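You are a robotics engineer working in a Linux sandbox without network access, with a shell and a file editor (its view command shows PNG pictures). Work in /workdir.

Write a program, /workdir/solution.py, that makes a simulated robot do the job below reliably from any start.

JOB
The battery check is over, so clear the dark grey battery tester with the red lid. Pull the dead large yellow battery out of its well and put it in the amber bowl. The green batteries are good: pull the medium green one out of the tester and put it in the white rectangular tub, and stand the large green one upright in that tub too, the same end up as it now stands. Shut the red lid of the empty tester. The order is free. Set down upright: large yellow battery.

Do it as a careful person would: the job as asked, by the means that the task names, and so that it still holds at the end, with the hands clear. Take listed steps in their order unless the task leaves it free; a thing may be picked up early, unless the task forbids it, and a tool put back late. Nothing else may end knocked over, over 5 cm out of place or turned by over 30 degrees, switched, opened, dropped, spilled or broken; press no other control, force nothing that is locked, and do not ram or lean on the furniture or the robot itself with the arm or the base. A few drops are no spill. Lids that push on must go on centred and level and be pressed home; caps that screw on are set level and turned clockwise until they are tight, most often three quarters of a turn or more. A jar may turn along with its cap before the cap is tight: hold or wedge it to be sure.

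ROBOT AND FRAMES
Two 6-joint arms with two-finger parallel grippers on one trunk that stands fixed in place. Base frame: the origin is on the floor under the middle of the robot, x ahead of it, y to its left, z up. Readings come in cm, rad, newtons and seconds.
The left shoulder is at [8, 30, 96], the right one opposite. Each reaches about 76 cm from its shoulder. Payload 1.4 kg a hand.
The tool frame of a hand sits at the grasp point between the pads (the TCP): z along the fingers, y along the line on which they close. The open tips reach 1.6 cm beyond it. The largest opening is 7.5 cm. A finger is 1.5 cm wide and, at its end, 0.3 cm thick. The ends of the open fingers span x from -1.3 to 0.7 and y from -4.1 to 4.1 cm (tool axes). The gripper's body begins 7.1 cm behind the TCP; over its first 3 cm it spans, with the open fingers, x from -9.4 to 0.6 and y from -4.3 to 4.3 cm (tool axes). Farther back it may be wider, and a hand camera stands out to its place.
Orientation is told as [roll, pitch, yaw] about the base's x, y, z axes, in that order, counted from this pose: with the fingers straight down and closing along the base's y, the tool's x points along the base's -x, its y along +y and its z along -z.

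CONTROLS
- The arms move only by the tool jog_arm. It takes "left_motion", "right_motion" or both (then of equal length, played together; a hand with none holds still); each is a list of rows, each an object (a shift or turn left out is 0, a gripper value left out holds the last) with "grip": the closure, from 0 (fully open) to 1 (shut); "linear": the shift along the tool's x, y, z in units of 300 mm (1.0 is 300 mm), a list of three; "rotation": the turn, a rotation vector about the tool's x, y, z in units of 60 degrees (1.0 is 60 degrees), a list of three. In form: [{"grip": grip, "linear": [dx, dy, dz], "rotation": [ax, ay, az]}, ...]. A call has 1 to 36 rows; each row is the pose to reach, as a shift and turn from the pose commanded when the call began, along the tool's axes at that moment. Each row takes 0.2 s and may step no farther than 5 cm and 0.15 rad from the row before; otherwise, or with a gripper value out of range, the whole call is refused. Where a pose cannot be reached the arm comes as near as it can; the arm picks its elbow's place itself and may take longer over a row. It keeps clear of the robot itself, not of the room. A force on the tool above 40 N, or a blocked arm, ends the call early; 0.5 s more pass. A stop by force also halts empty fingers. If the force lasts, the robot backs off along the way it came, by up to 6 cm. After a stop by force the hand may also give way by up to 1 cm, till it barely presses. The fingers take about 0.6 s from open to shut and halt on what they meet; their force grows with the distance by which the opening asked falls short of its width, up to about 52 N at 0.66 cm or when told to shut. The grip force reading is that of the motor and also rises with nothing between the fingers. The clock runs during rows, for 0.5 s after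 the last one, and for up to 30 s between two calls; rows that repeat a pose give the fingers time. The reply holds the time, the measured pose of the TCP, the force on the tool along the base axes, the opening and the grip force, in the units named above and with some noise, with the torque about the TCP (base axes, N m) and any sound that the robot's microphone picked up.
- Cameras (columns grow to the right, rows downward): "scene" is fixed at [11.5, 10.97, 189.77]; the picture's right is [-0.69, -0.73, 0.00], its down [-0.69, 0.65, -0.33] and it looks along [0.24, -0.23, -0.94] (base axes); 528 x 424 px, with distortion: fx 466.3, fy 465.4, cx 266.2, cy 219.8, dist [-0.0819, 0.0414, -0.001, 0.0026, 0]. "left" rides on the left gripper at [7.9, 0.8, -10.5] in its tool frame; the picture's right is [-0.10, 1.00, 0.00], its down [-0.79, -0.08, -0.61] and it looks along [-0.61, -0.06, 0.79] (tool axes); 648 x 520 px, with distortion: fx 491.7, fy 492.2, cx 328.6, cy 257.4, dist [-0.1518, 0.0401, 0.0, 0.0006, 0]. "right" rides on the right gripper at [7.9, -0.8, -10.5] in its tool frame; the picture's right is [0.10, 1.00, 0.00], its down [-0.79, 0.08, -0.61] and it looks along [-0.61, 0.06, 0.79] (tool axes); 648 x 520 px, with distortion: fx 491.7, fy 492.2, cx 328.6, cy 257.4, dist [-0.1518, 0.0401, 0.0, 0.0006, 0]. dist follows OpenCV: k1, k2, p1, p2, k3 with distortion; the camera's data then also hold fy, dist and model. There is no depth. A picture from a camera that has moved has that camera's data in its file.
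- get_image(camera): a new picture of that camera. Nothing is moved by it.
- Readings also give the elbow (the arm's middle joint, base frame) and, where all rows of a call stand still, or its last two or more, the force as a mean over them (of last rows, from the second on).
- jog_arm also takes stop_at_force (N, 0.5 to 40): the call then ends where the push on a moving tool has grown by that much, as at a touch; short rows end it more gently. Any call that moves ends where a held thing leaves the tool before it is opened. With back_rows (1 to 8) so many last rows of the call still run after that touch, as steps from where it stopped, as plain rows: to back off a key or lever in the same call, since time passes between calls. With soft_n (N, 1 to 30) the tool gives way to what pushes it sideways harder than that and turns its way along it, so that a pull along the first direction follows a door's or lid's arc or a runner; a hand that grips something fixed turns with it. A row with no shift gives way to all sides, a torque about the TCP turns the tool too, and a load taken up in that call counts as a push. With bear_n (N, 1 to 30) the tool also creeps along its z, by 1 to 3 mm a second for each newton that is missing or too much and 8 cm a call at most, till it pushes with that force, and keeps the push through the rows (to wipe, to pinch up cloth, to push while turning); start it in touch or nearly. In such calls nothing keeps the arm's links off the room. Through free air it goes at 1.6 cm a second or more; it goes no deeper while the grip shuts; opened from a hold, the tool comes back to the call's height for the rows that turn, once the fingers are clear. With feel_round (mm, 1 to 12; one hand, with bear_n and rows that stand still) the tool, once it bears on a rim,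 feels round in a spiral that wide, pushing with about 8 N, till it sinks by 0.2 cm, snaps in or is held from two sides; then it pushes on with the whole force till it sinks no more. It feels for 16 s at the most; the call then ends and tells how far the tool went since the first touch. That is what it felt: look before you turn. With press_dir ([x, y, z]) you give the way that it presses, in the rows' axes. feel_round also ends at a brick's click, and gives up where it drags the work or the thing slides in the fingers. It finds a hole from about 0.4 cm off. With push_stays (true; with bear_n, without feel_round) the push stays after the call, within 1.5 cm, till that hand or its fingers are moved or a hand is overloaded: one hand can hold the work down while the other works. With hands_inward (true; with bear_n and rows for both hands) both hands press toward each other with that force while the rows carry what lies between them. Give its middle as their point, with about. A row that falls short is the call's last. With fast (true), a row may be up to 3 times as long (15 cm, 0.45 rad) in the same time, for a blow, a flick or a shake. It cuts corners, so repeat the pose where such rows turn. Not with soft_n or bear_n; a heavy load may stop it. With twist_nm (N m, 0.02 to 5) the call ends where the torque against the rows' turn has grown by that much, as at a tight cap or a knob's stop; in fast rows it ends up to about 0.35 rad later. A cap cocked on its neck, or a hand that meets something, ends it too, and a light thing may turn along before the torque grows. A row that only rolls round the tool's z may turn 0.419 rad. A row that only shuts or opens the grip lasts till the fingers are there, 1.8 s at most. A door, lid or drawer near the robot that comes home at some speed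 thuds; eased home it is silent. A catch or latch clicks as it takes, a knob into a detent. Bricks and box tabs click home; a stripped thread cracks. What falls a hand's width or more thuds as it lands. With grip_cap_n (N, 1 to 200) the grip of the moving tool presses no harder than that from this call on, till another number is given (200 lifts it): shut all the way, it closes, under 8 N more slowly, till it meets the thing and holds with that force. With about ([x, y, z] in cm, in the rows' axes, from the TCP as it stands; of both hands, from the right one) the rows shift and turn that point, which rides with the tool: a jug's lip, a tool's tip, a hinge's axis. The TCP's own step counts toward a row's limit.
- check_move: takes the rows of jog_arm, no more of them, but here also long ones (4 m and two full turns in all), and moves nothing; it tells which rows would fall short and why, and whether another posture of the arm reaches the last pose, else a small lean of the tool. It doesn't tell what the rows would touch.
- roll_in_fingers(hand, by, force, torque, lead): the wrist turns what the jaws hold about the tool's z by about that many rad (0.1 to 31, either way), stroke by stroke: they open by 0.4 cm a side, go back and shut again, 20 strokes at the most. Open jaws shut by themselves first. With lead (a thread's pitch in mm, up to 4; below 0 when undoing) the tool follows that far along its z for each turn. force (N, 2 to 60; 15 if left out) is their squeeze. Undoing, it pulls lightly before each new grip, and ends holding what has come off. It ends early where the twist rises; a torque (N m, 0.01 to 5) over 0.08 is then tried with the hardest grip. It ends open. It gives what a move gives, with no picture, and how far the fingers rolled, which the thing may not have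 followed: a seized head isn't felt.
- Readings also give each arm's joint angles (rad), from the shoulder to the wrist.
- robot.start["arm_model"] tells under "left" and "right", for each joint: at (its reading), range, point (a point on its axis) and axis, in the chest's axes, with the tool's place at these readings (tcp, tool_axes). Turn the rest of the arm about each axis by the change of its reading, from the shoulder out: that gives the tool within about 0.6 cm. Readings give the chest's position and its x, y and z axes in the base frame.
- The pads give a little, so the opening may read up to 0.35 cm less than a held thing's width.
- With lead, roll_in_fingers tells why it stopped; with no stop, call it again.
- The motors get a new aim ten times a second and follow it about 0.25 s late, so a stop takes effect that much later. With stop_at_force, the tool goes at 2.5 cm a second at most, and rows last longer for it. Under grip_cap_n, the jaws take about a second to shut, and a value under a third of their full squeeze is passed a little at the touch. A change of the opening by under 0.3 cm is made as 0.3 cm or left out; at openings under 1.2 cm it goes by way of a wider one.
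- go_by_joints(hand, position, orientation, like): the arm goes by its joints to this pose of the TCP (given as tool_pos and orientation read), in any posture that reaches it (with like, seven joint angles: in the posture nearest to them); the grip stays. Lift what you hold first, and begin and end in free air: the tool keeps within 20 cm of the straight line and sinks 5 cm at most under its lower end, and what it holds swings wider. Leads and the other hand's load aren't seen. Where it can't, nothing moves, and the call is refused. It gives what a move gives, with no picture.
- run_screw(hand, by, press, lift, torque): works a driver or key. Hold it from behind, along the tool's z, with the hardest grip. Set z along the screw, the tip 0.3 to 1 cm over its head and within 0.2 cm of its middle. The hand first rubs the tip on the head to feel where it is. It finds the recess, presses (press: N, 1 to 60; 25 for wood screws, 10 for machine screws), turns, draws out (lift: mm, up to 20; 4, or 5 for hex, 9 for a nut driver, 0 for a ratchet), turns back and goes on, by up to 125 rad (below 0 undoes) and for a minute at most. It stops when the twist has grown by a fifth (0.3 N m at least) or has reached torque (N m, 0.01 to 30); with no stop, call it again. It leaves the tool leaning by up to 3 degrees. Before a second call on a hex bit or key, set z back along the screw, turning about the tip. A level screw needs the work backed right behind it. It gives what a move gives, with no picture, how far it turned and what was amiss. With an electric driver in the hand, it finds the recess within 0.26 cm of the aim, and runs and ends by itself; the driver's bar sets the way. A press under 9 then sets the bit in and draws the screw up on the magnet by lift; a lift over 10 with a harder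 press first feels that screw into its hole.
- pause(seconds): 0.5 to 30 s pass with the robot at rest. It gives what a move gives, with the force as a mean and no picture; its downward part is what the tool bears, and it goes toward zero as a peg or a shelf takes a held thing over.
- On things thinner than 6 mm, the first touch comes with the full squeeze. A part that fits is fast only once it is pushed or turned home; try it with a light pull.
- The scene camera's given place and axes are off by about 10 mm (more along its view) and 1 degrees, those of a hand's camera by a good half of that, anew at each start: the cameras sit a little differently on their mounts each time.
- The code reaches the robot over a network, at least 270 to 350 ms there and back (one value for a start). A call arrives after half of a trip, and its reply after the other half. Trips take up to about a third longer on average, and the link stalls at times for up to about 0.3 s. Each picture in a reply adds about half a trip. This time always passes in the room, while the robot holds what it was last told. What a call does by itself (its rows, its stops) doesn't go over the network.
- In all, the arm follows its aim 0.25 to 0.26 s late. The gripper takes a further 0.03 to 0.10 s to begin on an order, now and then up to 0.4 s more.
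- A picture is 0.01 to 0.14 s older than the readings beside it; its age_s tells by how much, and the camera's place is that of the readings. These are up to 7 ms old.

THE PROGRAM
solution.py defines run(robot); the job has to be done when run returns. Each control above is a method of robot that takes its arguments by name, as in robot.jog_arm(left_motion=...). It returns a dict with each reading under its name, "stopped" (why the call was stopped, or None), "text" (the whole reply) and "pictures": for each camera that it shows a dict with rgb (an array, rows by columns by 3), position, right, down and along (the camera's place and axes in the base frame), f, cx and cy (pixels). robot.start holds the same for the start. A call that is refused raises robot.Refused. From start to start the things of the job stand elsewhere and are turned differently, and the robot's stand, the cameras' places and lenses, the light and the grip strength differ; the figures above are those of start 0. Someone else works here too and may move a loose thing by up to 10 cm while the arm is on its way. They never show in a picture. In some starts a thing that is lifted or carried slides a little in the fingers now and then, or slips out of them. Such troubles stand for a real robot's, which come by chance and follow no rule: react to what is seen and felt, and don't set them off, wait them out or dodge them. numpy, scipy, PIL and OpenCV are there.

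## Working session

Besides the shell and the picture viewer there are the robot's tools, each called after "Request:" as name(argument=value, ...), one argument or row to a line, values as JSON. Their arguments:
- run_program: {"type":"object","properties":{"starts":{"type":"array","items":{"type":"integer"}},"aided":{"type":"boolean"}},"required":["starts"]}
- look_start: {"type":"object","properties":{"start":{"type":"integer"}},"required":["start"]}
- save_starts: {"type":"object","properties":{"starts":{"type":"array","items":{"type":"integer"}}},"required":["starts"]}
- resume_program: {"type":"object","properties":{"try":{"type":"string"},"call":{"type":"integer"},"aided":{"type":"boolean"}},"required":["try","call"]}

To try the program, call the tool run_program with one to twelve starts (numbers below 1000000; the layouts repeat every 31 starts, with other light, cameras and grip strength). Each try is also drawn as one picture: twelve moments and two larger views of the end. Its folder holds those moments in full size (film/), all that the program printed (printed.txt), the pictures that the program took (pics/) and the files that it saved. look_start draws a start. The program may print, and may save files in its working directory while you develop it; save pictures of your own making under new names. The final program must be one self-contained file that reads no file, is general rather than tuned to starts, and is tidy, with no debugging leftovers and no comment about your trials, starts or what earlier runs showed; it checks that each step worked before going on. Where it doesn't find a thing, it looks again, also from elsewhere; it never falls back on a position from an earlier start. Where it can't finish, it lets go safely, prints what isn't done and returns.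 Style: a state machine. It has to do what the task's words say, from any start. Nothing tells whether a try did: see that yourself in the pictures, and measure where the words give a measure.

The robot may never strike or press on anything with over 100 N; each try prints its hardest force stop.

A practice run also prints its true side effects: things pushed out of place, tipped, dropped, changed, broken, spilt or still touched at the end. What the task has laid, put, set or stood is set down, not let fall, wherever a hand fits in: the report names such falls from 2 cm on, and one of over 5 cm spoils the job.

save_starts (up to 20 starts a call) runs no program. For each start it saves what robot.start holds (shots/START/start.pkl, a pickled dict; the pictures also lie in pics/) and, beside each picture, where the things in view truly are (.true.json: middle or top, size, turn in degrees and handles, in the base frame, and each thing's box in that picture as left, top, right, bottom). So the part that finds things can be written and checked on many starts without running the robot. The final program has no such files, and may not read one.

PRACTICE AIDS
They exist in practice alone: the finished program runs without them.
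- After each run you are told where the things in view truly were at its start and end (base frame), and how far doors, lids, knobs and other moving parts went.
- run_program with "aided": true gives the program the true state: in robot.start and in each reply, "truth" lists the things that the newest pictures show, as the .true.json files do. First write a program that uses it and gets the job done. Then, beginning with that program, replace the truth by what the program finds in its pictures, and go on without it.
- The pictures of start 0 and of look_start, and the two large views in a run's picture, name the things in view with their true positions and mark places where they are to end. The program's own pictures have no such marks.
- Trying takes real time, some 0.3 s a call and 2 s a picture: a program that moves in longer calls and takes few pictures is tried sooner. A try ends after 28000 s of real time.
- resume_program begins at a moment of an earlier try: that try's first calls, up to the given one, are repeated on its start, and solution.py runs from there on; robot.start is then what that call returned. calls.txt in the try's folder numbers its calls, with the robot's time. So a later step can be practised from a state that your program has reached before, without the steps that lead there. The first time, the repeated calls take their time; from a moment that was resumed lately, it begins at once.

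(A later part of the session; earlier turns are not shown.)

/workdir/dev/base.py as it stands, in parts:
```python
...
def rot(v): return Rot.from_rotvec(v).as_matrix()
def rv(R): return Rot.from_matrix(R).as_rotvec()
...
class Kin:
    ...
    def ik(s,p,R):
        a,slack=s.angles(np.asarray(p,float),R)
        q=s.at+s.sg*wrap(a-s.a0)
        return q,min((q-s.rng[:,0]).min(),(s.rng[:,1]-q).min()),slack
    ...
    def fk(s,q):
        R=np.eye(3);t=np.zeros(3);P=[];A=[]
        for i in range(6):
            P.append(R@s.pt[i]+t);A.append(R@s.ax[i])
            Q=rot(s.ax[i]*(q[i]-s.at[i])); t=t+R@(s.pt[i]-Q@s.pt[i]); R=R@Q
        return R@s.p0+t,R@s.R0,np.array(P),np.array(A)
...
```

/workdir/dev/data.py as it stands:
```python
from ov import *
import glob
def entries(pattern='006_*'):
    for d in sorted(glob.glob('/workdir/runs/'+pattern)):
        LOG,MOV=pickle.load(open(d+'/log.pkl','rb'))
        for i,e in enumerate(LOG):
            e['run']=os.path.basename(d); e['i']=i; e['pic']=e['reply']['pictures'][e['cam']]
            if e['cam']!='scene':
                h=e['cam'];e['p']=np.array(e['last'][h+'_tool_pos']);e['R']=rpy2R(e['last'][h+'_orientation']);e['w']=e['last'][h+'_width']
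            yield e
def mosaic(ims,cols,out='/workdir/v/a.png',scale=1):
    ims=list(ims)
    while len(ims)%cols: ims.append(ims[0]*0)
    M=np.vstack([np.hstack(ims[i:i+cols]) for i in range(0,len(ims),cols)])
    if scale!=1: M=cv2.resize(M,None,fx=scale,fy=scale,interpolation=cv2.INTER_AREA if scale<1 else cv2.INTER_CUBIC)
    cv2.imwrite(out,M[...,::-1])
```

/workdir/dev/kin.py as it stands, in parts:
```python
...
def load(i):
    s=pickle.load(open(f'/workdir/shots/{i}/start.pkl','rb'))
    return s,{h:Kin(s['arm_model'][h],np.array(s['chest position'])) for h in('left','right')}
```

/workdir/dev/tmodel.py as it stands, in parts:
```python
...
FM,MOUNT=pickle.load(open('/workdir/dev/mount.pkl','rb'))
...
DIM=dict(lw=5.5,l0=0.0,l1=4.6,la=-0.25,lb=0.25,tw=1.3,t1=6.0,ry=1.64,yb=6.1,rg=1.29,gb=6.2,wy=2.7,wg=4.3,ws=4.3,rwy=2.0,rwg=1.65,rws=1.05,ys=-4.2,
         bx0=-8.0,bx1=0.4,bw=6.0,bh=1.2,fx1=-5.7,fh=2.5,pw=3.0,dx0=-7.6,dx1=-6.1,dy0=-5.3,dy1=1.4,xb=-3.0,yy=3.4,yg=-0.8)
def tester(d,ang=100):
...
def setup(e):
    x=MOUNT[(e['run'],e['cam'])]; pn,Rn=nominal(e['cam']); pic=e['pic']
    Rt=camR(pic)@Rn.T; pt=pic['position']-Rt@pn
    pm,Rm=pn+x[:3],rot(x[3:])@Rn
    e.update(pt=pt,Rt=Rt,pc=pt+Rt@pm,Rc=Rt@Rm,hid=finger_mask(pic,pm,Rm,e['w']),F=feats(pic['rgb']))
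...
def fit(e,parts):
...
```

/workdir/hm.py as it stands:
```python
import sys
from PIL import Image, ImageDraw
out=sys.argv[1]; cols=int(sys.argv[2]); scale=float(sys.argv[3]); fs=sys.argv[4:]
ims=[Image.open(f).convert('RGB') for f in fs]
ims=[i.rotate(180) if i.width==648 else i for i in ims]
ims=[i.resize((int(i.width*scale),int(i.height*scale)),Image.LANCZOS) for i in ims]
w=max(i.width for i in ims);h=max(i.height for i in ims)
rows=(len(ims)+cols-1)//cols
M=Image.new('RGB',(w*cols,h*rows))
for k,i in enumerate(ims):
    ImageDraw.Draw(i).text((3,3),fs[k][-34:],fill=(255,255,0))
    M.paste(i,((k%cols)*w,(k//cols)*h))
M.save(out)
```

```bash
cd /workdir/dev; cat > a7.py <<'EOF'
from tmodel import *
import tmodel
DIM.update(dict(lw=5.51,l0=-0.29,l1=4.56,la=-0.11,lb=0.15,tw=1.44,t1=6.17,ry=1.69,yb=6.13,rg=1.23,gb=6.22,wy=2.79,wg=3.93,ws=3.8,rwy=2.13,rwg=1.68,rws=1.08,ys=-4.09,bx0=-7.89,bx1=0.38,bw=5.97,bh=1.07,fx1=-5.93,fh=2.52,pw=2.93,dx0=-7.6,dx1=-5.83,dy0=-5.21,dy1=1.55))
parts=tester(DIM)
for st in (5,7,2):
    S=pickle.load(open(f'/workdir/shots/{st}/start.pkl','rb'))
    K=Kin(S['arm_model']['left'],np.array(S['chest position']))
    MOUNT[(f'007_start{st}','left')]=MOUNT[(f'006_start{st}','left')]
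    LOG,MOV=pickle.load(open(f'/workdir/runs/007_start{st}/log.pkl','rb'))
    q00=None; out=[]
    for e in entries(f'007_start{st}'):
        setup(e); piv=[t for t in e['reply']['truth'] if 'lid' in t['name'] and 'tester' in t['name']][0]['pivot']; e['o']=np.array(piv)-[0,0,7.7]
        x=fit(e,parts); Rr=rot(x[3:]); tcp=(e['pt']-e['o']-x[:3]-[-3,0,5])@Rr+[-3,0,5]+e['o']; Rt=Rr.T@e['Rt']
        qt=K.ik(tcp,Rt)[0]; qr=np.array(e['last']['left_joint angles'])[K.idx]; qp=K.ik(e['pt'],e['Rt'])[0]
        qc=[m for m in MOV if m['last']['clock']==e['last']['clock']][0]['qc']
        if q00 is None: q00=qc; d0=tcp-e['pt']; r0=qt-qp
        ii=lambda v:' '.join('%4d'%round(1000*a) for a in v)
        print(st,e['tag'],'cmd',ii(qc-q00),'| read-cmd',ii(qp-qc),'| true-read',ii(qt-qp),'| d tool',np.round(e['Rt'].T@(tcp-e['pt']-d0),2))
EOF
python3 a7.py
```

```text
5 j0 cmd    0    0    0    0    0    0 | read-cmd   -4  -19   23   -2   -7   -4 | true-read  -27   61  -85  120  -23   52 | d tool [0. 0. 0.]
5 j1 cmd   16    0    0    0    0    0 | read-cmd   -2  -15   18   -1   -3    1 | true-read  -27   60  -84  120  -21   53 | d tool [0.03 0.02 0.01]
5 j1 cmd   32    0    0    0    0    0 | read-cmd   -3  -13   14    0   -2    3 | true-read  -29   58  -79  118  -25   50 | d tool [ 0.05  0.1  -0.01]
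5 j1 cmd   24    0    0    0    0    0 | read-cmd    2  -15   16   -1   -3    3 | true-read  -25   60  -84  120  -24   51 | d tool [ 0.02 -0.11  0.04]
5 j1 cmd   16    0    1   -1    0    0 | read-cmd    7  -13   13    0   -2    3 | true-read  -22   59  -81  119  -23   53 | d tool [ 0.06 -0.27  0.01]
5 j1 cmd    8    0    1   -1    0    0 | read-cmd    6  -13   14    0   -2    3 | true-read  -22   61  -84  119  -23   52 | d tool [ 0.03 -0.27  0.04]
5 j1 cmd    0    0    1   -1    0    0 | read-cmd    6  -13   14   -1   -3    3 | true-read  -20   61  -85  121  -19   55 | d tool [ 0.02 -0.33  0.01]
5 j1 cmd  -16    0    1   -1    0    0 | read-cmd    6  -15   16   -3   -2    3 | true-read  -21   62  -87  122  -21   53 | d tool [ 0.01 -0.3   0.03]
5 j1 cmd  -32    0    1   -1    0    0 | read-cmd    6   -9    8   -7   -2    3 | true-read  -21   65  -93  126  -23   53 | d tool [ 0.02 -0.32  0.03]
5 j1 cmd  -16    0    1   -1    0    0 | read-cmd   -2   -8   10   -7   -2    5 | true-read  -28   64  -89  123  -25   50 | d tool [0.03 0.03 0.05]
5 j1 cmd    0    0    2   -2    0    0 | read-cmd   -3   -8   18  -10   -1    4 | true-read  -27   63  -87  122  -22   52 | d tool [0.05 0.02 0.06]
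5 j5 cmd    0    0    2   -2   24    0 | read-cmd   -3   -7   14   -6   -9    4 | true-read  -26   62  -87  122  -23   54 | d tool [ 0.05 -0.04  0.04]
5 j5 cmd    0    0    2   -2   48   -1 | read-cmd   -1   -6   11   -5  -10    4 | true-read  -27   60  -80  115  -26   51 | d tool [ 0.07 -0.04  0.07]
5 j5 cmd    0    0    2   -2   36   -1 | read-cmd    0   -6   12   -4    2    5 | true-read  -26   62  -88  123  -22   53 | d tool [ 0.05 -0.02  0.02]
5 j5 cmd    0    0    2   -2   24   -1 | read-cmd    0   -7   13   -5    7    3 | true-read  -27   62  -86  121  -22   52 | d tool [0.04 0.03 0.03]
5 j5 cmd    0    0    2   -2   12   -1 | read-cmd    0   -7   10   -3    9    3 | true-read  -27   62  -87  123  -21   53 | d tool [0.05 0.03 0.02]
5 j5 cmd    0    0    3   -2    1   -1 | read-cmd    1   -7    7    3    8    2 | true-read  -27   63  -88  122  -21   51 | d tool [0.02 0.05 0.04]
5 j5 cmd    0    0    3   -3  -23   -1 | read-cmd    1   -7    8   -6   10    3 | true-read  -26   61  -84  121  -19   53 | d tool [ 0.06 -0.01  0.02]
5 j5 cmd   -1    0    3   -3  -47   -1 | read-cmd    4   -8    9   -7   11    3 | true-read  -26   62  -87  123  -17   55 | d tool [0.06 0.02 0.05]
5 j5 cmd   -1    0    3   -3  -23   -1 | read-cmd    1   -7    7    0   -5    3 | true-read  -23   62  -87  123  -19   55 | d tool [ 0.04 -0.14  0.01]
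5 j5 cmd   -1    0    3   -3    1   -1 | read-cmd    2   -6    9   -4   -3    6 | true-read  -27   62  -87  122  -26   50 | d tool [ 0.04 -0.05  0.04]
5 j6 cmd   -1    0    3   -3    1   27 | read-cmd    2   -6    9   -3   -1    1 | true-read  -26   62  -86  120  -24   50 | d tool [ 0.02 -0.05  0.04]
5 j6 cmd   -1    0    4   -3    1   55 | read-cmd    2   -6    5    0   -1   -7 | true-read  -25   62  -86  122  -23   50 | d tool [ 0.03 -0.07  0.02]
5 j6 cmd   -1    0    4   -4    1   41 | read-cmd    2   -5    4    1    0    7 | true-read  -26   61  -84  120  -24   51 | d tool [ 0.05 -0.06  0.03]
5 j6 cmd   -1    0    4   -4    1   27 | read-cmd    3   -7    6    1   -1   14 | true-read  -27   62  -86  120  -24   51 | d tool [ 0.   -0.02  0.05]
5 j6 cmd   -1    0    4   -4    1   13 | read-cmd    2   -7    9   -8    0   11 | true-read  -26   64  -90  123  -24   50 | d tool [ 0.01 -0.04  0.06]
5 j6 cmd   -1    0    4   -4    1   -1 | read-cmd    3   -6    6   -3    2   10 | true-read  -27   62  -85  120  -24   51 | d tool [ 0.04 -0.01  0.05]
5 j6 cmd   -1    0    4   -4    1  -29 | read-cmd    3   -6    6    0    0   12 | true-read  -26   63  -88  122  -24   51 | d tool [ 0.02 -0.05  0.04]
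5 j6 cmd   -1    0    4   -4    1  -57 | read-cmd    3   -6    6   -4    3   13 | true-read  -27   63  -88  123  -23   52 | d tool [ 0.05 -0.01  0.05]
5 j6 cmd   -1    0    5   -4    1  -29 | read-cmd    2   -5    1    4    3   -2 | true-read  -26   63  -88  122  -22   51 | d tool [ 0.04 -0.05  0.04]
5 j6 cmd   -1    0    5   -5    1   -1 | read-cmd    3   -7    5    1    2    0 | true-read  -26   64  -91  123  -24   50 | d tool [-0.02 -0.04  0.05]
5 j4 cmd   -1    0    5  -35    1   -1 | read-cmd    3   -7    7    5    2   -1 | true-read  -25   64  -90  123  -22   52 | d tool [ 0.02 -0.07  0.12]
5 j4 cmd   -1    0    5  -50    1   -1 | read-cmd    2   -5    3    8    2   -2 | true-read  -24   62  -86  121  -21   54 | d tool [ 0.08 -0.11  0.11]
5 j4 cmd   -1    0    5  -20    1   -1 | read-cmd    2   -4   13  -11    1   -1 | true-read  -25   63  -87  122  -24   51 | d tool [ 0.07 -0.1   0.09]
5 j4 cmd   -1    0    5   -5    1   -1 | read-cmd    3   -5   13   -8    1    0 | true-read  -26   63  -88  122  -24   50 | d tool [ 0.03 -0.06  0.05]
5 j2 cmd   -1  -30    6   -5    1   -1 | read-cmd    2   17    3    5    1   -1 | true-read  -25   63  -85  120  -25   51 | d tool [ 0.09 -0.11  0.12]
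5 j2 cmd   -1  -45    6   -6    1   -2 | read-cmd    3   16    3    1    2   -1 | true-read  -26   59  -76  114  -26   50 | d tool [ 0.14 -0.07  0.14]
5 j2 cmd   -1  -15    6   -6    1   -2 | read-cmd    3  -13    6   -2    1    0 | true-read  -26   59  -79  117  -25   50 | d tool [ 0.06 -0.07  0.06]
5 j2 cmd   -1    0    6   -6    1   -2 | read-cmd    3  -19   11   -7    0    0 | true-read  -26   61  -85  121  -25   49 | d tool [ 0.02 -0.07  0.03]
7 j0 cmd    0    0    0    0    0    0 | read-cmd    0  -18   25    3   -3   -1 | true-read   18  -31   37  -18   35  -13 | d tool [0. 0. 0.]
7 j1 cmd   16    0    0    0    0    0 | read-cmd   -5  -13   18    4   -3    0 | true-read   16  -30   37  -19   36  -13 | d tool [0.02 0.1  0.02]
7 j1 cmd   32    0    0    0    0    0 | read-cmd   -8  -12   17    3   -4   -1 | true-read   18  -31   36  -17   40  -10 | d tool [ 0.03  0.06 -0.  ]
7 j1 cmd   24    0    0    0    0    0 | read-cmd   -4  -13   17    3   -4   -1 | true-read   21  -30   36  -17   38  -12 | d tool [ 0.02 -0.1   0.02]
7 j1 cmd   16    0    0   -1    0    0 | read-cmd   -2  -13   17    2   -4   -1 | true-read   23  -30   37  -20   40  -12 | d tool [ 0.02 -0.19  0.04]
7 j1 cmd    8    0    0   -1    0    0 | read-cmd   -1  -12   16    1   -3   -1 | true-read   20  -31   38  -20   33  -14 | d tool [ 0.02 -0.15  0.03]
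7 j1 cmd    0    0    1   -1    0    0 | read-cmd   -1  -12   16   -1   -4   -1 | true-read   22  -30   35  -16   36  -11 | d tool [ 0.   -0.18 -0.01]
7 j1 cmd  -16    0    1   -1    0    0 | read-cmd    1   -7    9   -5   -3   -1 | true-read   20  -31   37  -18   33  -13 | d tool [-0.01 -0.13 -0.01]
7 j1 cmd  -32    0    1   -1    0    0 | read-cmd    0   -6   10   -8   -3   -1 | true-read   19  -31   37  -18   32  -14 | d tool [ 0.   -0.13  0.01]
7 j1 cmd  -16    0    1   -1    0    0 | read-cmd   -6   -7   13   -9   -3   -1 | true-read   14  -31   37  -19   33  -14 | d tool [0.01 0.14 0.02]
7 j1 cmd    0    0    1   -1    0    0 | read-cmd   -7   -7   14  -10   -4   -1 | true-read   17  -31   37  -19   38  -11 | d tool [-0.    0.08 -0.  ]
7 j5 cmd    0    0    1   -2   24    0 | read-cmd   -7   -7   11   -9  -12   -1 | true-read   17  -30   36  -17   34  -13 | d tool [ 0.01  0.03 -0.  ]
7 j5 cmd    0    1    1   -2   48    0 | read-cmd   -6   -7   11   -9  -10   -2 | true-read   16  -30   37  -20   32  -14 | d tool [0.01 0.06 0.02]
7 j5 cmd    0    1    1   -2   36    0 | read-cmd   -4   -7   12   -9    3   -2 | true-read   15  -30   34  -16   33  -13 | d tool [-0.    0.08 -0.01]
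7 j5 cmd    0    1    1   -2   24    0 | read-cmd   -4   -8   12   -9    5   -2 | true-read   16  -30   36  -20   34  -14 | d tool [-0.01  0.08  0.04]
7 j5 cmd    0    1    1   -2   12    0 | read-cmd   -5   -7   12  -10    3   -2 | true-read   17  -30   36  -18   37  -13 | d tool [-0.02  0.06 -0.  ]
7 j5 cmd    0    1    2   -2    0    0 | read-cmd   -3   -6   11   -5    5   -2 | true-read   16  -31   37  -18   35  -14 | d tool [ 0.    0.11 -0.  ]
7 j5 cmd    0    1    2   -2  -24   -1 | read-cmd   -4   -7   10   -5    3   -2 | true-read   18  -31   38  -19   37  -11 | d tool [0.03 0.02 0.02]
7 j5 cmd    0    1    2   -3  -47   -1 | read-cmd   -3   -8   11   -5    6   -1 | true-read   18  -30   38  -21   38  -12 | d tool [0.02 0.05 0.06]
7 j5 cmd    0    1    2   -3  -23   -1 | read-cmd   -4   -8   12   -5   -8   -1 | true-read   18  -29   35  -17   35  -12 | d tool [-0.   -0.04  0.04]
7 j5 cmd    0    1    2   -3    1   -1 | read-cmd   -5   -8   12   -5   -8   -1 | true-read   20  -30   35  -18   36  -12 | d tool [-0.01 -0.12  0.02]
7 j6 cmd    0    1    2   -3    1   27 | read-cmd   -2   -7   11   -5   -3   -4 | true-read   17  -30   36  -18   34  -13 | d tool [-0.    0.05  0.  ]
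7 j6 cmd    0    1    2   -3    1   55 | read-cmd   -2   -7   11   -5   -2   -5 | true-read   18  -30   36  -18   38  -12 | d tool [0.01 0.02 0.02]
7 j6 cmd    0    1    2   -3    1   41 | read-cmd   -3   -7   10   -4   -3    1 | true-read   19  -31   39  -21   39  -11 | d tool [ 0.03 -0.01  0.02]
7 j6 cmd    0    1    2   -3    1   27 | read-cmd   -3   -7   10   -5   -2    8 | true-read   19  -31   37  -19   39  -10 | d tool [ 0.   -0.04 -0.01]
7 j6 cmd    0    1    2   -3    1   13 | read-cmd   -3   -7    9   -3   -2    5 | true-read   17  -30   38  -20   33  -14 | d tool [ 0.01 -0.    0.04]
7 j6 cmd    0    1    2   -4    1   -1 | read-cmd   -3   -7    9   -4   -2    9 | true-read   18  -29   35  -17   35  -12 | d tool [-0.    0.    0.02]
7 j6 cmd   -1    1    3   -4    1  -29 | read-cmd   -3   -7    9   -4   -2    9 | true-read   17  -30   36  -18   34  -13 | d tool [ 0.01 -0.01  0.02]
7 j6 cmd   -1    1    3   -4    1  -57 | read-cmd   -3   -6    7   -2   -2    9 | true-read   17  -31   38  -20   33  -13 | d tool [0.02 0.01 0.02]
7 j6 cmd   -1    1    3   -4    1  -29 | read-cmd   -4   -6    9   -4   -2   -8 | true-read   18  -31   36  -18   33  -14 | d tool [-0.01 -0.03 -0.01]
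7 j6 cmd   -1    1    3   -4    1   -1 | read-cmd   -3   -5    6   -2   -1   -5 | true-read   18  -32   38  -19   36  -12 | d tool [ 0.03 -0.01 -0.01]
7 j4 cmd   -1    1    3  -34    1   -1 | read-cmd   -3   -7    9   -1   -2   -4 | true-read   19  -30   36  -18   36  -12 | d tool [ 0.01 -0.04  0.03]
7 j4 cmd   -1    1    3  -49    1   -1 | read-cmd   -2   -6    7    6   -2   -4 | true-read   18  -30   35  -17   36  -14 | d tool [0.02 0.   0.01]
7 j4 cmd   -1    1    3  -20    1   -1 | read-cmd   -2   -7    7  -16   -1   -1 | true-read   17  -29   35  -17   35  -12 | d tool [-0.    0.01  0.01]
7 j4 cmd   -1    1    3   -5    1   -1 | read-cmd   -2   -6    8  -12    0    0 | true-read   19  -31   37  -19   37  -12 | d tool [-0.01 -0.03 -0.01]
7 j2 cmd   -1  -29    3   -5    1   -1 | read-cmd   -1   16    5   -2    0    0 | true-read   17  -29   36  -18   35  -12 | d tool [0.04 0.04 0.04]
7 j2 cmd   -1  -43    3   -5    1   -1 | read-cmd   -1   11    5   -1   -1    0 | true-read   17  -29   33  -15   34  -13 | d tool [0.02 0.05 0.02]
7 j2 cmd   -1  -13    4   -5    1   -1 | read-cmd   -3  -10    5   -2   -1    0 | true-read   17  -30   36  -18   32  -13 | d tool [-0.02 -0.01  0.01]
7 j2 cmd   -1    2    4   -5    1   -1 | read-cmd   -3  -14    3   -1   -1    0 | true-read   17  -29   34  -17   32  -14 | d tool [-0.02 -0.    0.03]
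2 j0 cmd    0    0    0    0    0    0 | read-cmd   -5  -15   16    7   -7   -7 | true-read    0 -115  154 -133   15  115 | d tool [0. 0. 0.]
2 j1 cmd   16    0    0    0    0    0 | read-cmd   -6  -11   11    4   -2   -3 | true-read    1 -114  154 -134   17  116 | d tool [-0.    0.01  0.02]
2 j1 cmd   32    0    0    0    0    0 | read-cmd   -7  -11   11    5   -2   -2 | true-read    4 -115  155 -133   22  121 | d tool [ 0.02 -0.09 -0.  ]
2 j1 cmd   24    0    0    0    0    0 | read-cmd   -2   -9   10    4   -2   -3 | true-read    6 -115  153 -130   21  120 | d tool [ 0.01 -0.23 -0.04]
2 j1 cmd   16    0    0    0    0    0 | read-cmd    5   -9   11   -4    2   -1 | true-read    8 -116  155 -133   21  121 | d tool [-0.   -0.32 -0.05]
2 j1 cmd    8    0    0    0    0    0 | read-cmd    2  -10   12   -6    1   -1 | true-read    6 -115  155 -135   17  118 | d tool [-0.02 -0.26 -0.03]
2 j1 cmd    0    0    0    0    0    0 | read-cmd    2   -7    7    2    0   -1 | true-read    4 -116  158 -137   13  114 | d tool [-0.01 -0.21  0.01]
2 j1 cmd  -16    0    0    0    0    0 | read-cmd    3   -8    9    1    1   -1 | true-read    3 -114  153 -134   14  113 | d tool [-0.05 -0.2   0.01]
2 j1 cmd  -32    0    0   -1    0    0 | read-cmd    3   -5    4    4    1   -2 | true-read    1 -115  156 -136   11  114 | d tool [-0.02 -0.16  0.02]
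2 j1 cmd  -16    0    0   -1    0    0 | read-cmd   -5   -6    6    2    1   -3 | true-read   -2 -116  158 -137   14  115 | d tool [-0.02  0.08  0.01]
2 j1 cmd    0    0    0   -1    0    0 | read-cmd   -5   -7    8    1    0   -3 | true-read   -1 -114  154 -134   14  115 | d tool [-0.03  0.05  0.02]
2 j5 cmd    0    0    1   -1   24    0 | read-cmd   -1   -6    6    2   -1   -1 | true-read    1 -116  157 -135   17  117 | d tool [-0.   -0.03 -0.01]
2 j5 cmd    0    0    1   -1   48    0 | read-cmd   -2   -7    7    2   -7   -1 | true-read    3 -114  154 -134   17  117 | d tool [-0.03 -0.11  0.01]
2 j5 cmd    0    0    1   -1   35    0 | read-cmd   -1   -7    7    2    4   -1 | true-read    1 -114  154 -135   17  116 | d tool [-0.02 -0.03  0.03]
2 j5 cmd    0    0    1   -1   23    0 | read-cmd    0   -7    7    0    6   -1 | true-read    1 -115  155 -134   18  117 | d tool [-0.03 -0.01 -0.01]
2 j5 cmd    0    0    1   -1   11    0 | read-cmd   -2   -6    6    0    2   -1 | true-read    4 -117  158 -136   22  119 | d tool [ 0.02 -0.11 -0.03]
2 j5 cmd    0    0    1   -1   -1    0 | read-cmd   -1   -7    6    0    6   -2 | true-read    1 -116  157 -136   18  117 | d tool [ 0.01 -0.03 -0.  ]
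2 j5 cmd    0    0    1   -1  -25    0 | read-cmd   -2   -6    7    1    5   -3 | true-read    1 -114  155 -135   15  115 | d tool [-0.02 -0.03  0.01]
2 j5 cmd    0    0    1   -1  -49    0 | read-cmd   -2   -6    9   -3    2    0 | true-read    0 -115  156 -136   13  114 | d tool [-0.01 -0.01  0.  ]
2 j5 cmd    0    0    1   -1  -25    1 | read-cmd   -1   -6    8   -2   -4    0 | true-read   -2 -115  157 -136   10  113 | d tool [-0.01  0.02 -0.01]
2 j5 cmd    0    0    1   -1   -1    1 | read-cmd   -1   -6    8   -2   -8    0 | true-read    0 -115  157 -136   12  114 | d tool [-0.   -0.06  0.02]
2 j6 cmd    0    0    1   -1   -1   29 | read-cmd   -1   -7    9   -5   -4  -11 | true-read   -1 -115  157 -138   10  112 | d tool [-0.03  0.    0.01]
2 j6 cmd    0    0    1   -1   -1   57 | read-cmd   -2   -6   17  -11   -4  -11 | true-read    5 -115  155 -134   23  121 | d tool [-0.02 -0.15 -0.01]
2 j6 cmd    0    0    1   -1   -1   43 | read-cmd   -2   -6   15  -10   -4    3 | true-read    5 -115  155 -132   23  122 | d tool [-0.01 -0.17 -0.03]
2 j6 cmd    0    0    1   -2   -1   29 | read-cmd   -1   -5   14   -8   -1    6 | true-read    4 -115  156 -135   21  121 | d tool [-0.02 -0.13 -0.02]
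2 j6 cmd    0    0    1   -2   -1   15 | read-cmd   -3   -5   13   -8   -2    4 | true-read    0 -114  156 -136    9  112 | d tool [-0.01 -0.08  0.03]
2 j6 cmd    0    0    1   -2   -1    1 | read-cmd   -2   -5   13   -9   -1    6 | true-read    1 -114  153 -133   13  115 | d tool [-0.03 -0.07 -0.01]
2 j6 cmd    0    0    1   -2   -1  -27 | read-cmd   -1   -6   14   -8    1    7 | true-read   -1 -114  153 -133   13  114 | d tool [-0.02  0.01 -0.01]
2 j6 cmd    0    0    1   -2   -1  -55 | read-cmd   -1   -6   14   -6    0    5 | true-read    0 -113  153 -134   13  113 | d tool [-0.   -0.05  0.03]
2 j6 cmd    0    0    1   -2   -1  -27 | read-cmd   -2   -6   15   -8    0   -7 | true-read    0 -113  152 -134   10  111 | d tool [-0.03 -0.05  0.03]
2 j6 cmd    0    0    2   -2   -1    1 | read-cmd   -1   -7   16   -9   -1   -4 | true-read    0 -112  151 -131   12  114 | d tool [-0.03 -0.02  0.01]
2 j4 cmd    0    0    2  -32   -1    1 | read-cmd   -1   -7   17    4   -1   -1 | true-read    0 -111  149 -130   13  114 | d tool [-0.06 -0.05 -0.01]
2 j4 cmd    0    0    2  -47   -1    1 | read-cmd    0   -6    9   10    0    0 | true-read    0 -115  156 -135   14  115 | d tool [-0.02 -0.03 -0.06]
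2 j4 cmd    0    0    2  -17   -1    1 | read-cmd   -1   -6   11  -10    0   -1 | true-read    1 -115  156 -136   14  115 | d tool [-0.01 -0.06 -0.03]
2 j4 cmd    0    0    2   -2   -1    1 | read-cmd   -1   -6   13  -17    1   -1 | true-read   -1 -114  155 -136   11  114 | d tool [-0.03 -0.01  0.01]
2 j2 cmd    0  -30    2   -2   -1    1 | read-cmd   -2   17    7    0    0   -2 | true-read    1 -115  154 -133   14  115 | d tool [ 0.   -0.06 -0.01]
2 j2 cmd    0  -45    2   -2   -1    1 | read-cmd   -1    6   15   -6    0   -1 | true-read    2 -118  160 -141   19  117 | d tool [ 0.02 -0.08 -0.05]
2 j2 cmd    0  -15    2   -2   -2    1 | read-cmd   -2  -16   14   -7    0   -1 | true-read    0 -116  156 -137   11  114 | d tool [-0.01 -0.06 -0.05]
2 j2 cmd    0    0    2   -2   -2    1 | read-cmd   -1  -16   15   -8    2   -1 | true-read    1 -114  153 -133   14  115 | d tool [-0.03 -0.07 -0.03]
```

```bash
cd /workdir; cat summ.py | head -30; python3 - <<'EOF'
import json,pickle,numpy as np
for s in range(20):
    T=json.load(open(f'shots/{s}/pics/000_scene.true.json'))
    T=T if isinstance(T,list) else T.get('things',T)
    if s==0: print(json.dumps(T)[:2500])
    o=[]
    for t in T:
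        if t['name'] in('amber bowl','battery tub'): o.append(f"{t['name'][-4:]} {np.round(t['centre'][:2],0)} {t.get('turn',t.get('turn_deg',''))}")
        if 'pivot' in t and 'tester' in t['name']: o.append(f"piv {t['pivot'][:2]}")
        if t['name']=='large battery' and t['foot_top_z'][0]<92: o.append(f"green {np.round(t['centre'][:2],0)}")
    print(s,sorted(o))
EOF
```

```text
import json,pickle,sys,glob,os
import numpy as np
for i in sorted(int(os.path.basename(p)) for p in glob.glob('shots/*')):
    t=json.load(open(f'shots/{i}/pics/000_scene.true.json'))['things']
    s=pickle.load(open(f'shots/{i}/start.pkl','rb'))
    print('---',i,'L',s['left_tool_pos'],s['left_orientation'],'R',s['right_tool_pos'],s['right_orientation'],'chest',s['chest position'],'cam',s['pictures']['scene']['position'], s['pictures']['scene']['rgb'].shape, s['pictures']['left']['rgb'].shape)
    oth=[]
    for x in t:
        if 'batter' in x['name'] or 'bowl' in x['name']:
            print('  ',{k:v for k,v in x.items() if k not in('tilt','moves','shut_open')})
        else: oth.append((x['name'],x['centre'],x.get('size')))
    print('   oth',[(o[0],o[1]) for o in oth])
[{"name": "large battery", "centre": [52.0, -6.6, 95.6], "size": [3.3, 3.2, 6.1], "yaw": -90.0, "tilt": 0, "foot_top_z": [92.6, 98.7], "box": [187, 168, 206, 191]}, {"name": "amber bowl", "centre": [51.6, 9.9, 93.6], "size": [20.0, 19.0, 4.5], "yaw": -72.0, "tilt": 0, "foot_top_z": [91.4, 95.9], "box": [87, 186, 185, 282]}, {"name": "medium battery", "centre": [52.0, -10.8, 96.2], "size": [2.6, 2.5, 5.0], "yaw": -90.0, "tilt": 0, "foot_top_z": [93.7, 98.7], "box": [204, 158, 218, 176]}, {"name": "battery tub", "centre": [44.2, -32.2, 93.4], "size": [20.0, 14.0, 4.0], "yaw": -9.0, "tilt": 0, "foot_top_z": [91.4, 95.4],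 "box": [258, 88, 359, 188]}, {"name": "large battery", "centre": [39.8, -19.0, 94.4], "size": [3.3, 3.2, 6.1], "yaw": 147.0, "tilt": 0, "foot_top_z": [91.4, 97.5], "box": [271, 172, 287, 197]}, {"name": "battery tester lid", "centre": [55.4, -10.0, 101.3], "handles": [[56.1, -10.0, 104.6]], "moves": "turns", "axis": [0.0, 1.0, 0.0], "pivot": [55.0, -10.0, 99.1], "now": 100.0, "shut_open": [0.0, 100.0], "box": [171, 126, 218, 172]}, {"name": "led candle", "centre": [59.1, 27.4, 99.4], "size": [5.4, 5.4, 16.1], "yaw": 10.0, "tilt": 0, "foot_top_z": [91.4, 107.5], "box": [6, 233, 69, 282]}, {"name": "bunch of bananas", "centre": [62.6, 46.3, 108.7], "size": [16.7, 10.6, 19.4], "yaw": -90.0, "tilt": 2, "foot_top_z": [98.8, 118.7]}, {"name": "led candle", "centre": [60.6, -37.7, 99.3], "size": [5.4, 5.4, 15.8], "yaw": 60.0, "tilt": 0, "foot_top_z": [91.4, 107.2], "box": [263, 29, 289, 93]}, {"name": "banana stand", "centre": [65.1, 45.7, 106.5], "size": [17.0, 18.2, 30.1], "yaw": -90.0, "tilt": 0, "foot_top_z": [91.4, 121.5], "box": [-9, 273, 7, 338]}, {"name": "headlamp switch", "centre": [46.7, -79.0, 98.2], "moves": "slides", "axis": [0.0, 0.0, -1.0], "now": -0.0, "shut_open": [0.0, 0.2], "box": [434, 3, 441, 8]}, {"name": "headlamp head", "centre": [46.0, -78.9, 95.0], "handles": [[44.5, -78.8, 93.9]], "moves": "turns", "axis": [-0.1, -0.99, 0.0], "pivot": [47.3, -79.1, 92.8], "now": 0.0, "shut_open": [0.0, 60.0], "box": [421, -1, 455, 20]}, {"name": "bunch of bananas", "centre": [62.8, -62.6, 107.7], "size": [23.9, 9.2, 22.8], "yaw": -90.0, "tilt": 0, "foot_top_z": [96.3, 119.1], "box": [301, -4, 358, 33]}, {"name": "headlamp", "centre": [50.4, -79.4, 95.8], "size": [7.2, 8.6, 8.8], "yaw": -96.0, "tilt": 0, "foot_top_z": [91.4, 100.2], "box": [400, -4, 444, 20]}]
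0 [' tub [ 44. -32.] ', 'bowl [52. 10.] ', 'green [ 40. -19.]', 'piv [55.0, -10.0]']
1 [' tub [ 59. -10.] ', 'bowl [67. 36.] ', 'green [50.  5.]', 'piv [70.0, 15.0]']
2 [' tub [ 58. -16.] ', 'bowl [57. 41.] ', 'green [54. 14.]', 'piv [70.0, 15.0]']
3 [' tub [ 61. -13.] ', 'bowl [60. 37.] ', 'green [54. 12.]', 'piv [70.0, 15.0]']
4 [' tub [ 60. -14.] ', 'bowl [66. 33.] ', 'green [56. 11.]', 'piv [70.0, 15.0]']
5 [' tub [ 57. -17.] ', 'bowl [55. 30.] ', 'green [50.  4.]', 'piv [70.0, 5.0]']
6 [' tub [ 56. -17.] ', 'bowl [56. 36.] ', 'green [49. 14.]', 'piv [70.0, 15.0]']
7 [' tub [ 48. -32.] ', 'bowl [46. 17.] ', 'green [ 38. -15.]', 'piv [60.0, -5.0]']
8 [' tub [60. -5.] ', 'bowl [68. 35.] ', 'green [48. 15.]', 'piv [70.0, 15.0]']
9 [' tub [ 47. -16.] ', 'bowl [44. 33.] ', 'green [41. 10.]', 'piv [60.0, 5.0]']
10 [' tub [58. -5.] ', 'bowl [56. 40.] ', 'green [54. 18.]', 'piv [70.0, 15.0]']
11 [' tub [ 43. -32.] ', 'bowl [45. 21.] ', 'green [ 51. -12.]', 'piv [55.0, 0.0]']
12 [' tub [ 60. -12.] ', 'bowl [60. 36.] ', 'green [53. 16.]', 'piv [70.0, 15.0]']
13 [' tub [ 59. -38.] ', 'bowl [59. 19.] ', 'green [ 48. -21.]', 'piv [70.0, -15.0]']
14 [' tub [ 52. -27.] ', 'bowl [55. 21.] ', 'green [48. -9.]', 'piv [70.0, -5.0]']
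15 [' tub [ 58. -13.] ', 'bowl [65. 35.] ', 'green [50.  2.]', 'piv [70.0, 15.0]']
16 [' tub [ 39. -20.] ', 'bowl [49. 32.] ', 'green [43.  9.]', 'piv [55.0, 10.0]']
17 [' tub [ 42. -29.] ', 'bowl [39. 27.] ', 'green [ 48. -13.]', 'piv [55.0, 0.0]']
18 [' tub [ 43. -18.] ', 'bowl [57. 23.] ', 'green [45.  3.]', 'piv [60.0, 5.0]']
19 [' tub [ 57. -17.] ', 'bowl [65. 34.] ', 'green [54.  7.]', 'piv [70.0, 15.0]']
```

```bash
cd /workdir; python3 hm.py v/a.png 3 1.0 shots/{0,2,5,7,9,13}/pics/000_scene.png
```

```text
(no output)
```

View /workdir/v/a.png

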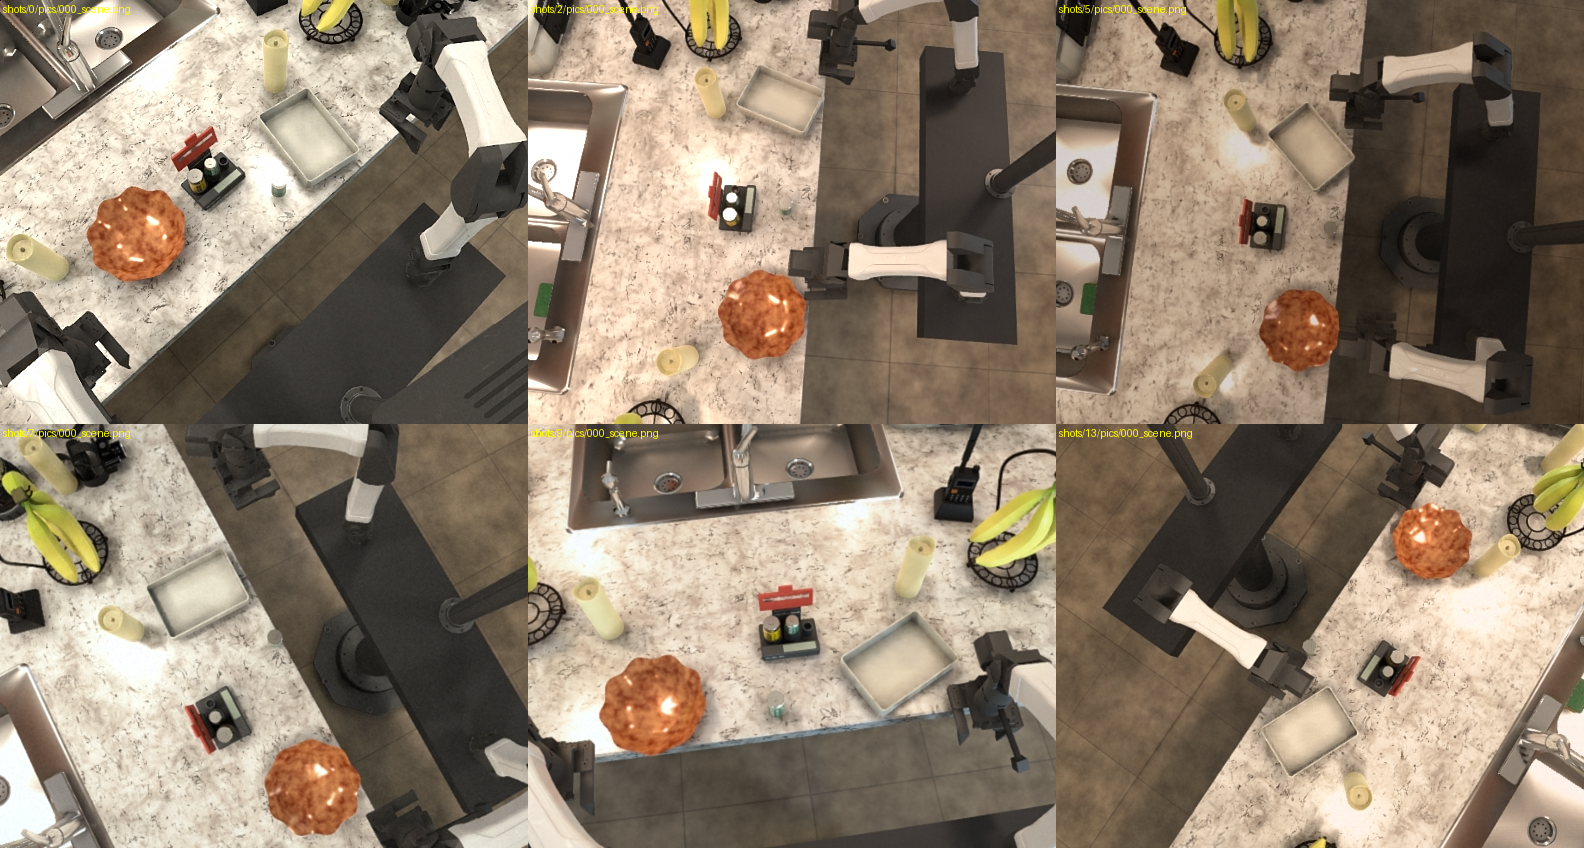

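```bash
cd /workdir/dev; python3 - <<'EOF'
from data import *
E=list(entries('006_*'))
sel=[]
for run,tag,cam in [('006_start0','survey','left'),('006_start5','survey','right'),('006_start13','survey','left'),('006_start2','green',None),('006_start7','near',None),('006_start14','green',None)]:
    es=[e for e in E if e['run']==run and e['tag']==tag and (cam is None or e['cam']==cam) and e['cam']!='scene']
    sel.append(es[0]['pic']['rgb'][::-1,::-1])
mosaic(sel,3,scale=0.8)
EOF
```

```text
(no output)
```

View /workdir/v/a.png

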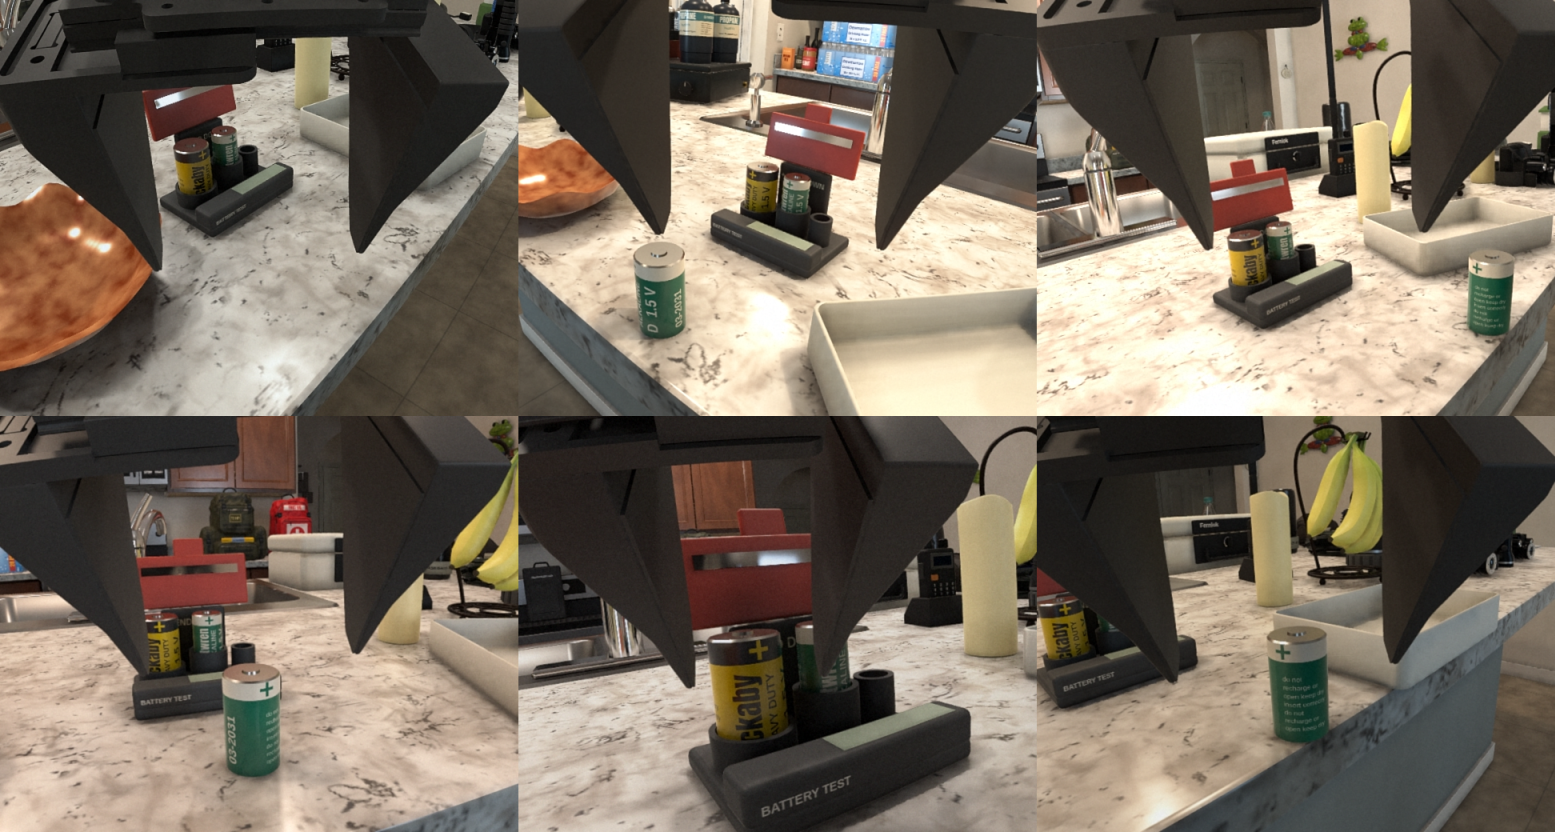

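```bash
cd /workdir/dev; cat > a8.py <<'EOF'
from tmodel import *
DIM.update(dict(lw=5.51,l0=-0.29,l1=4.56,la=-0.11,lb=0.15,tw=1.44,t1=6.17,ry=1.69,yb=6.13,rg=1.23,gb=6.22,wy=2.79,wg=3.93,ws=3.8,rwy=2.13,rwg=1.68,rws=1.08,ys=-4.09,bx0=-7.89,bx1=0.38,bw=5.97,bh=1.07,fx1=-5.93,fh=2.52,pw=2.93,dx0=-7.6,dx1=-5.83,dy0=-5.21,dy1=1.55))
parts=tester(DIM); G={}
for e in entries():
    if not(e['tag'] in('far','near') or e['tag']=='survey' and e['w']>7): continue
    setup(e); piv=[t for t in e['reply']['truth'] if 'lid' in t['name'] and 'tester' in t['name']][0]['pivot']; e['o']=np.array(piv)-[0,0,7.7]
    x=fit(e,parts); Rr=rot(x[3:]); tcp=(e['pt']-e['o']-x[:3]-[-3,0,5])@Rr+[-3,0,5]+e['o']; Rt=Rr.T@e['Rt']
    G.setdefault((int(e['run'][9:]),e['cam']),[]).append((e['pt'],e['Rt'],tcp,Rt,e['o']+[-3,0,5]))
A=[]
for (st,h),L in G.items():
    S=pickle.load(open(f'/workdir/shots/{st}/start.pkl','rb')); K=Kin(S['arm_model'][h],np.array(S['chest position']))
    def res(z):
        r=[]
        for p,R,pt,Rt,c in L:
            a,B=K.fk(K.ik(p,R)[0]+z[:6])[:2]; a=a+z[6:]
            r+=[(a+B@Rt.T@(c-pt)-c)/0.2,rv(B@Rt.T)/0.006]
        return np.concatenate(r+[z/[.03,.03,.03,.08,.08,.08,.5,.5,.5]])
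    z=least_squares(res,np.zeros(9)).x; A.append(z); r=res(z)[:-9].reshape(-1,6)
    print(st,h[0],len(L),np.round(z[:6]*1000).astype(int),np.round(z[6:],2),'res cm',np.round(np.abs(r[:,:3]).max(0)*.2,2),'deg',np.round(np.abs(r[:,3:]).max(0)*.344,1))
A=np.array(A);print(np.round(A.mean(0),3),np.round(A.std(0),3)); print(K.l,K.out,K.h,K.w,K.rng,K.base)
EOF
python3 a8.py
```

```text
0 l 4 [ 10   2 -10  55  31  47] [ 0.26  0.47 -0.21] res cm [0.05 0.38 0.28] deg [0.5 0.6 0.1]
0 r 4 [  1  24 -22  67   1 -66] [ 0.46 -0.45 -0.23] res cm [0.17 0.25 0.09] deg [0.1 0.3 0.2]
13 l 3 [ 12  -2   5  11  28 -14] [-0.15  0.37 -0.23] res cm [0.08 0.39 0.18] deg [0.6 0.2 0.1]
14 l 4 [ 0  6 -3 37 -1 22] [ 0.1   0.27 -0.01] res cm [0.1  0.35 0.21] deg [0.6 0.2 0.7]
14 r 4 [ 14  -3  -3  -1  22 -11] [-0.37 -0.52 -0.29] res cm [0.14 0.28 0.33] deg [0.1 0.3 0.3]
16 l 4 [ 17 -17   8   4  23  38] [-0.6   0.8  -0.06] res cm [0.1  0.34 0.3 ] deg [0.4 0.2 0.5]
16 r 4 [ 13  11 -17  56  40  15] [ 0.2  -0.41 -0.19] res cm [0.26 0.29 0.33] deg [0.5 0.6 0.4]
2 l 4 [  6 -45  37 -85  19 118] [-1.6   0.35 -0.42] res cm [0.12 0.28 0.33] deg [0.4 0.1 0.3]
2 r 2 [ 21 -24  12 -50  26   7] [-1.02 -0.64 -0.68] res cm [0.19 0.18 0.27] deg [0.  0.6 0.5]
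5 l 4 [ -3  24 -21  92 -11  68] [0.92 0.69 0.06] res cm [0.07 0.46 0.13] deg [0.2 0.2 0.6]
5 r 4 [ 24   7 -14  33  56 -23] [ 0.08 -0.37 -0.2 ] res cm [0.23 0.31 0.36] deg [0.4 0.6 0.2]
7 l 4 [ 11  -8   3  -9  25 -20] [-0.63 -0.03 -0.09] res cm [0.09 0.14 0.25] deg [0.7 0.2 0.3]
7 r 4 [  3   7 -12  26  -6 -25] [ 0.09 -0.52 -0.04] res cm [0.13 0.21 0.18] deg [0.2 0.6 0.3]
9 l 4 [ 17   9 -10  43  52  33] [ 0.32  0.37 -0.14] res cm [0.04 0.4  0.08] deg [0.5 0.5 0.4]
9 r 4 [  2   1 -11  27   7  15] [-0.33 -0.66 -0.52] res cm [0.23 0.34 0.53] deg [0.2 1.2 0.9]
[ 0.01  -0.    -0.004  0.02   0.021  0.014 -0.151 -0.02  -0.217] [0.008 0.017 0.015 0.044 0.019 0.043 0.609 0.497 0.193]
[np.float64(26.403511130150846), np.float64(25.234185146344625), np.float64(7.401443436591808)] 2.000024999843752 95.99 [-4.40094449e+00  1.83225235e-03 -1.66254550e+01] [[-2.58309  3.01942]
 [-1.53589  2.05949]
 [ 0.03491  3.05433]
 [-1.53589  1.53589]
 [ 0.03491  3.10669]
 [-2.05949  2.05949]] [  6.01 -30.01  91.9 ]
```

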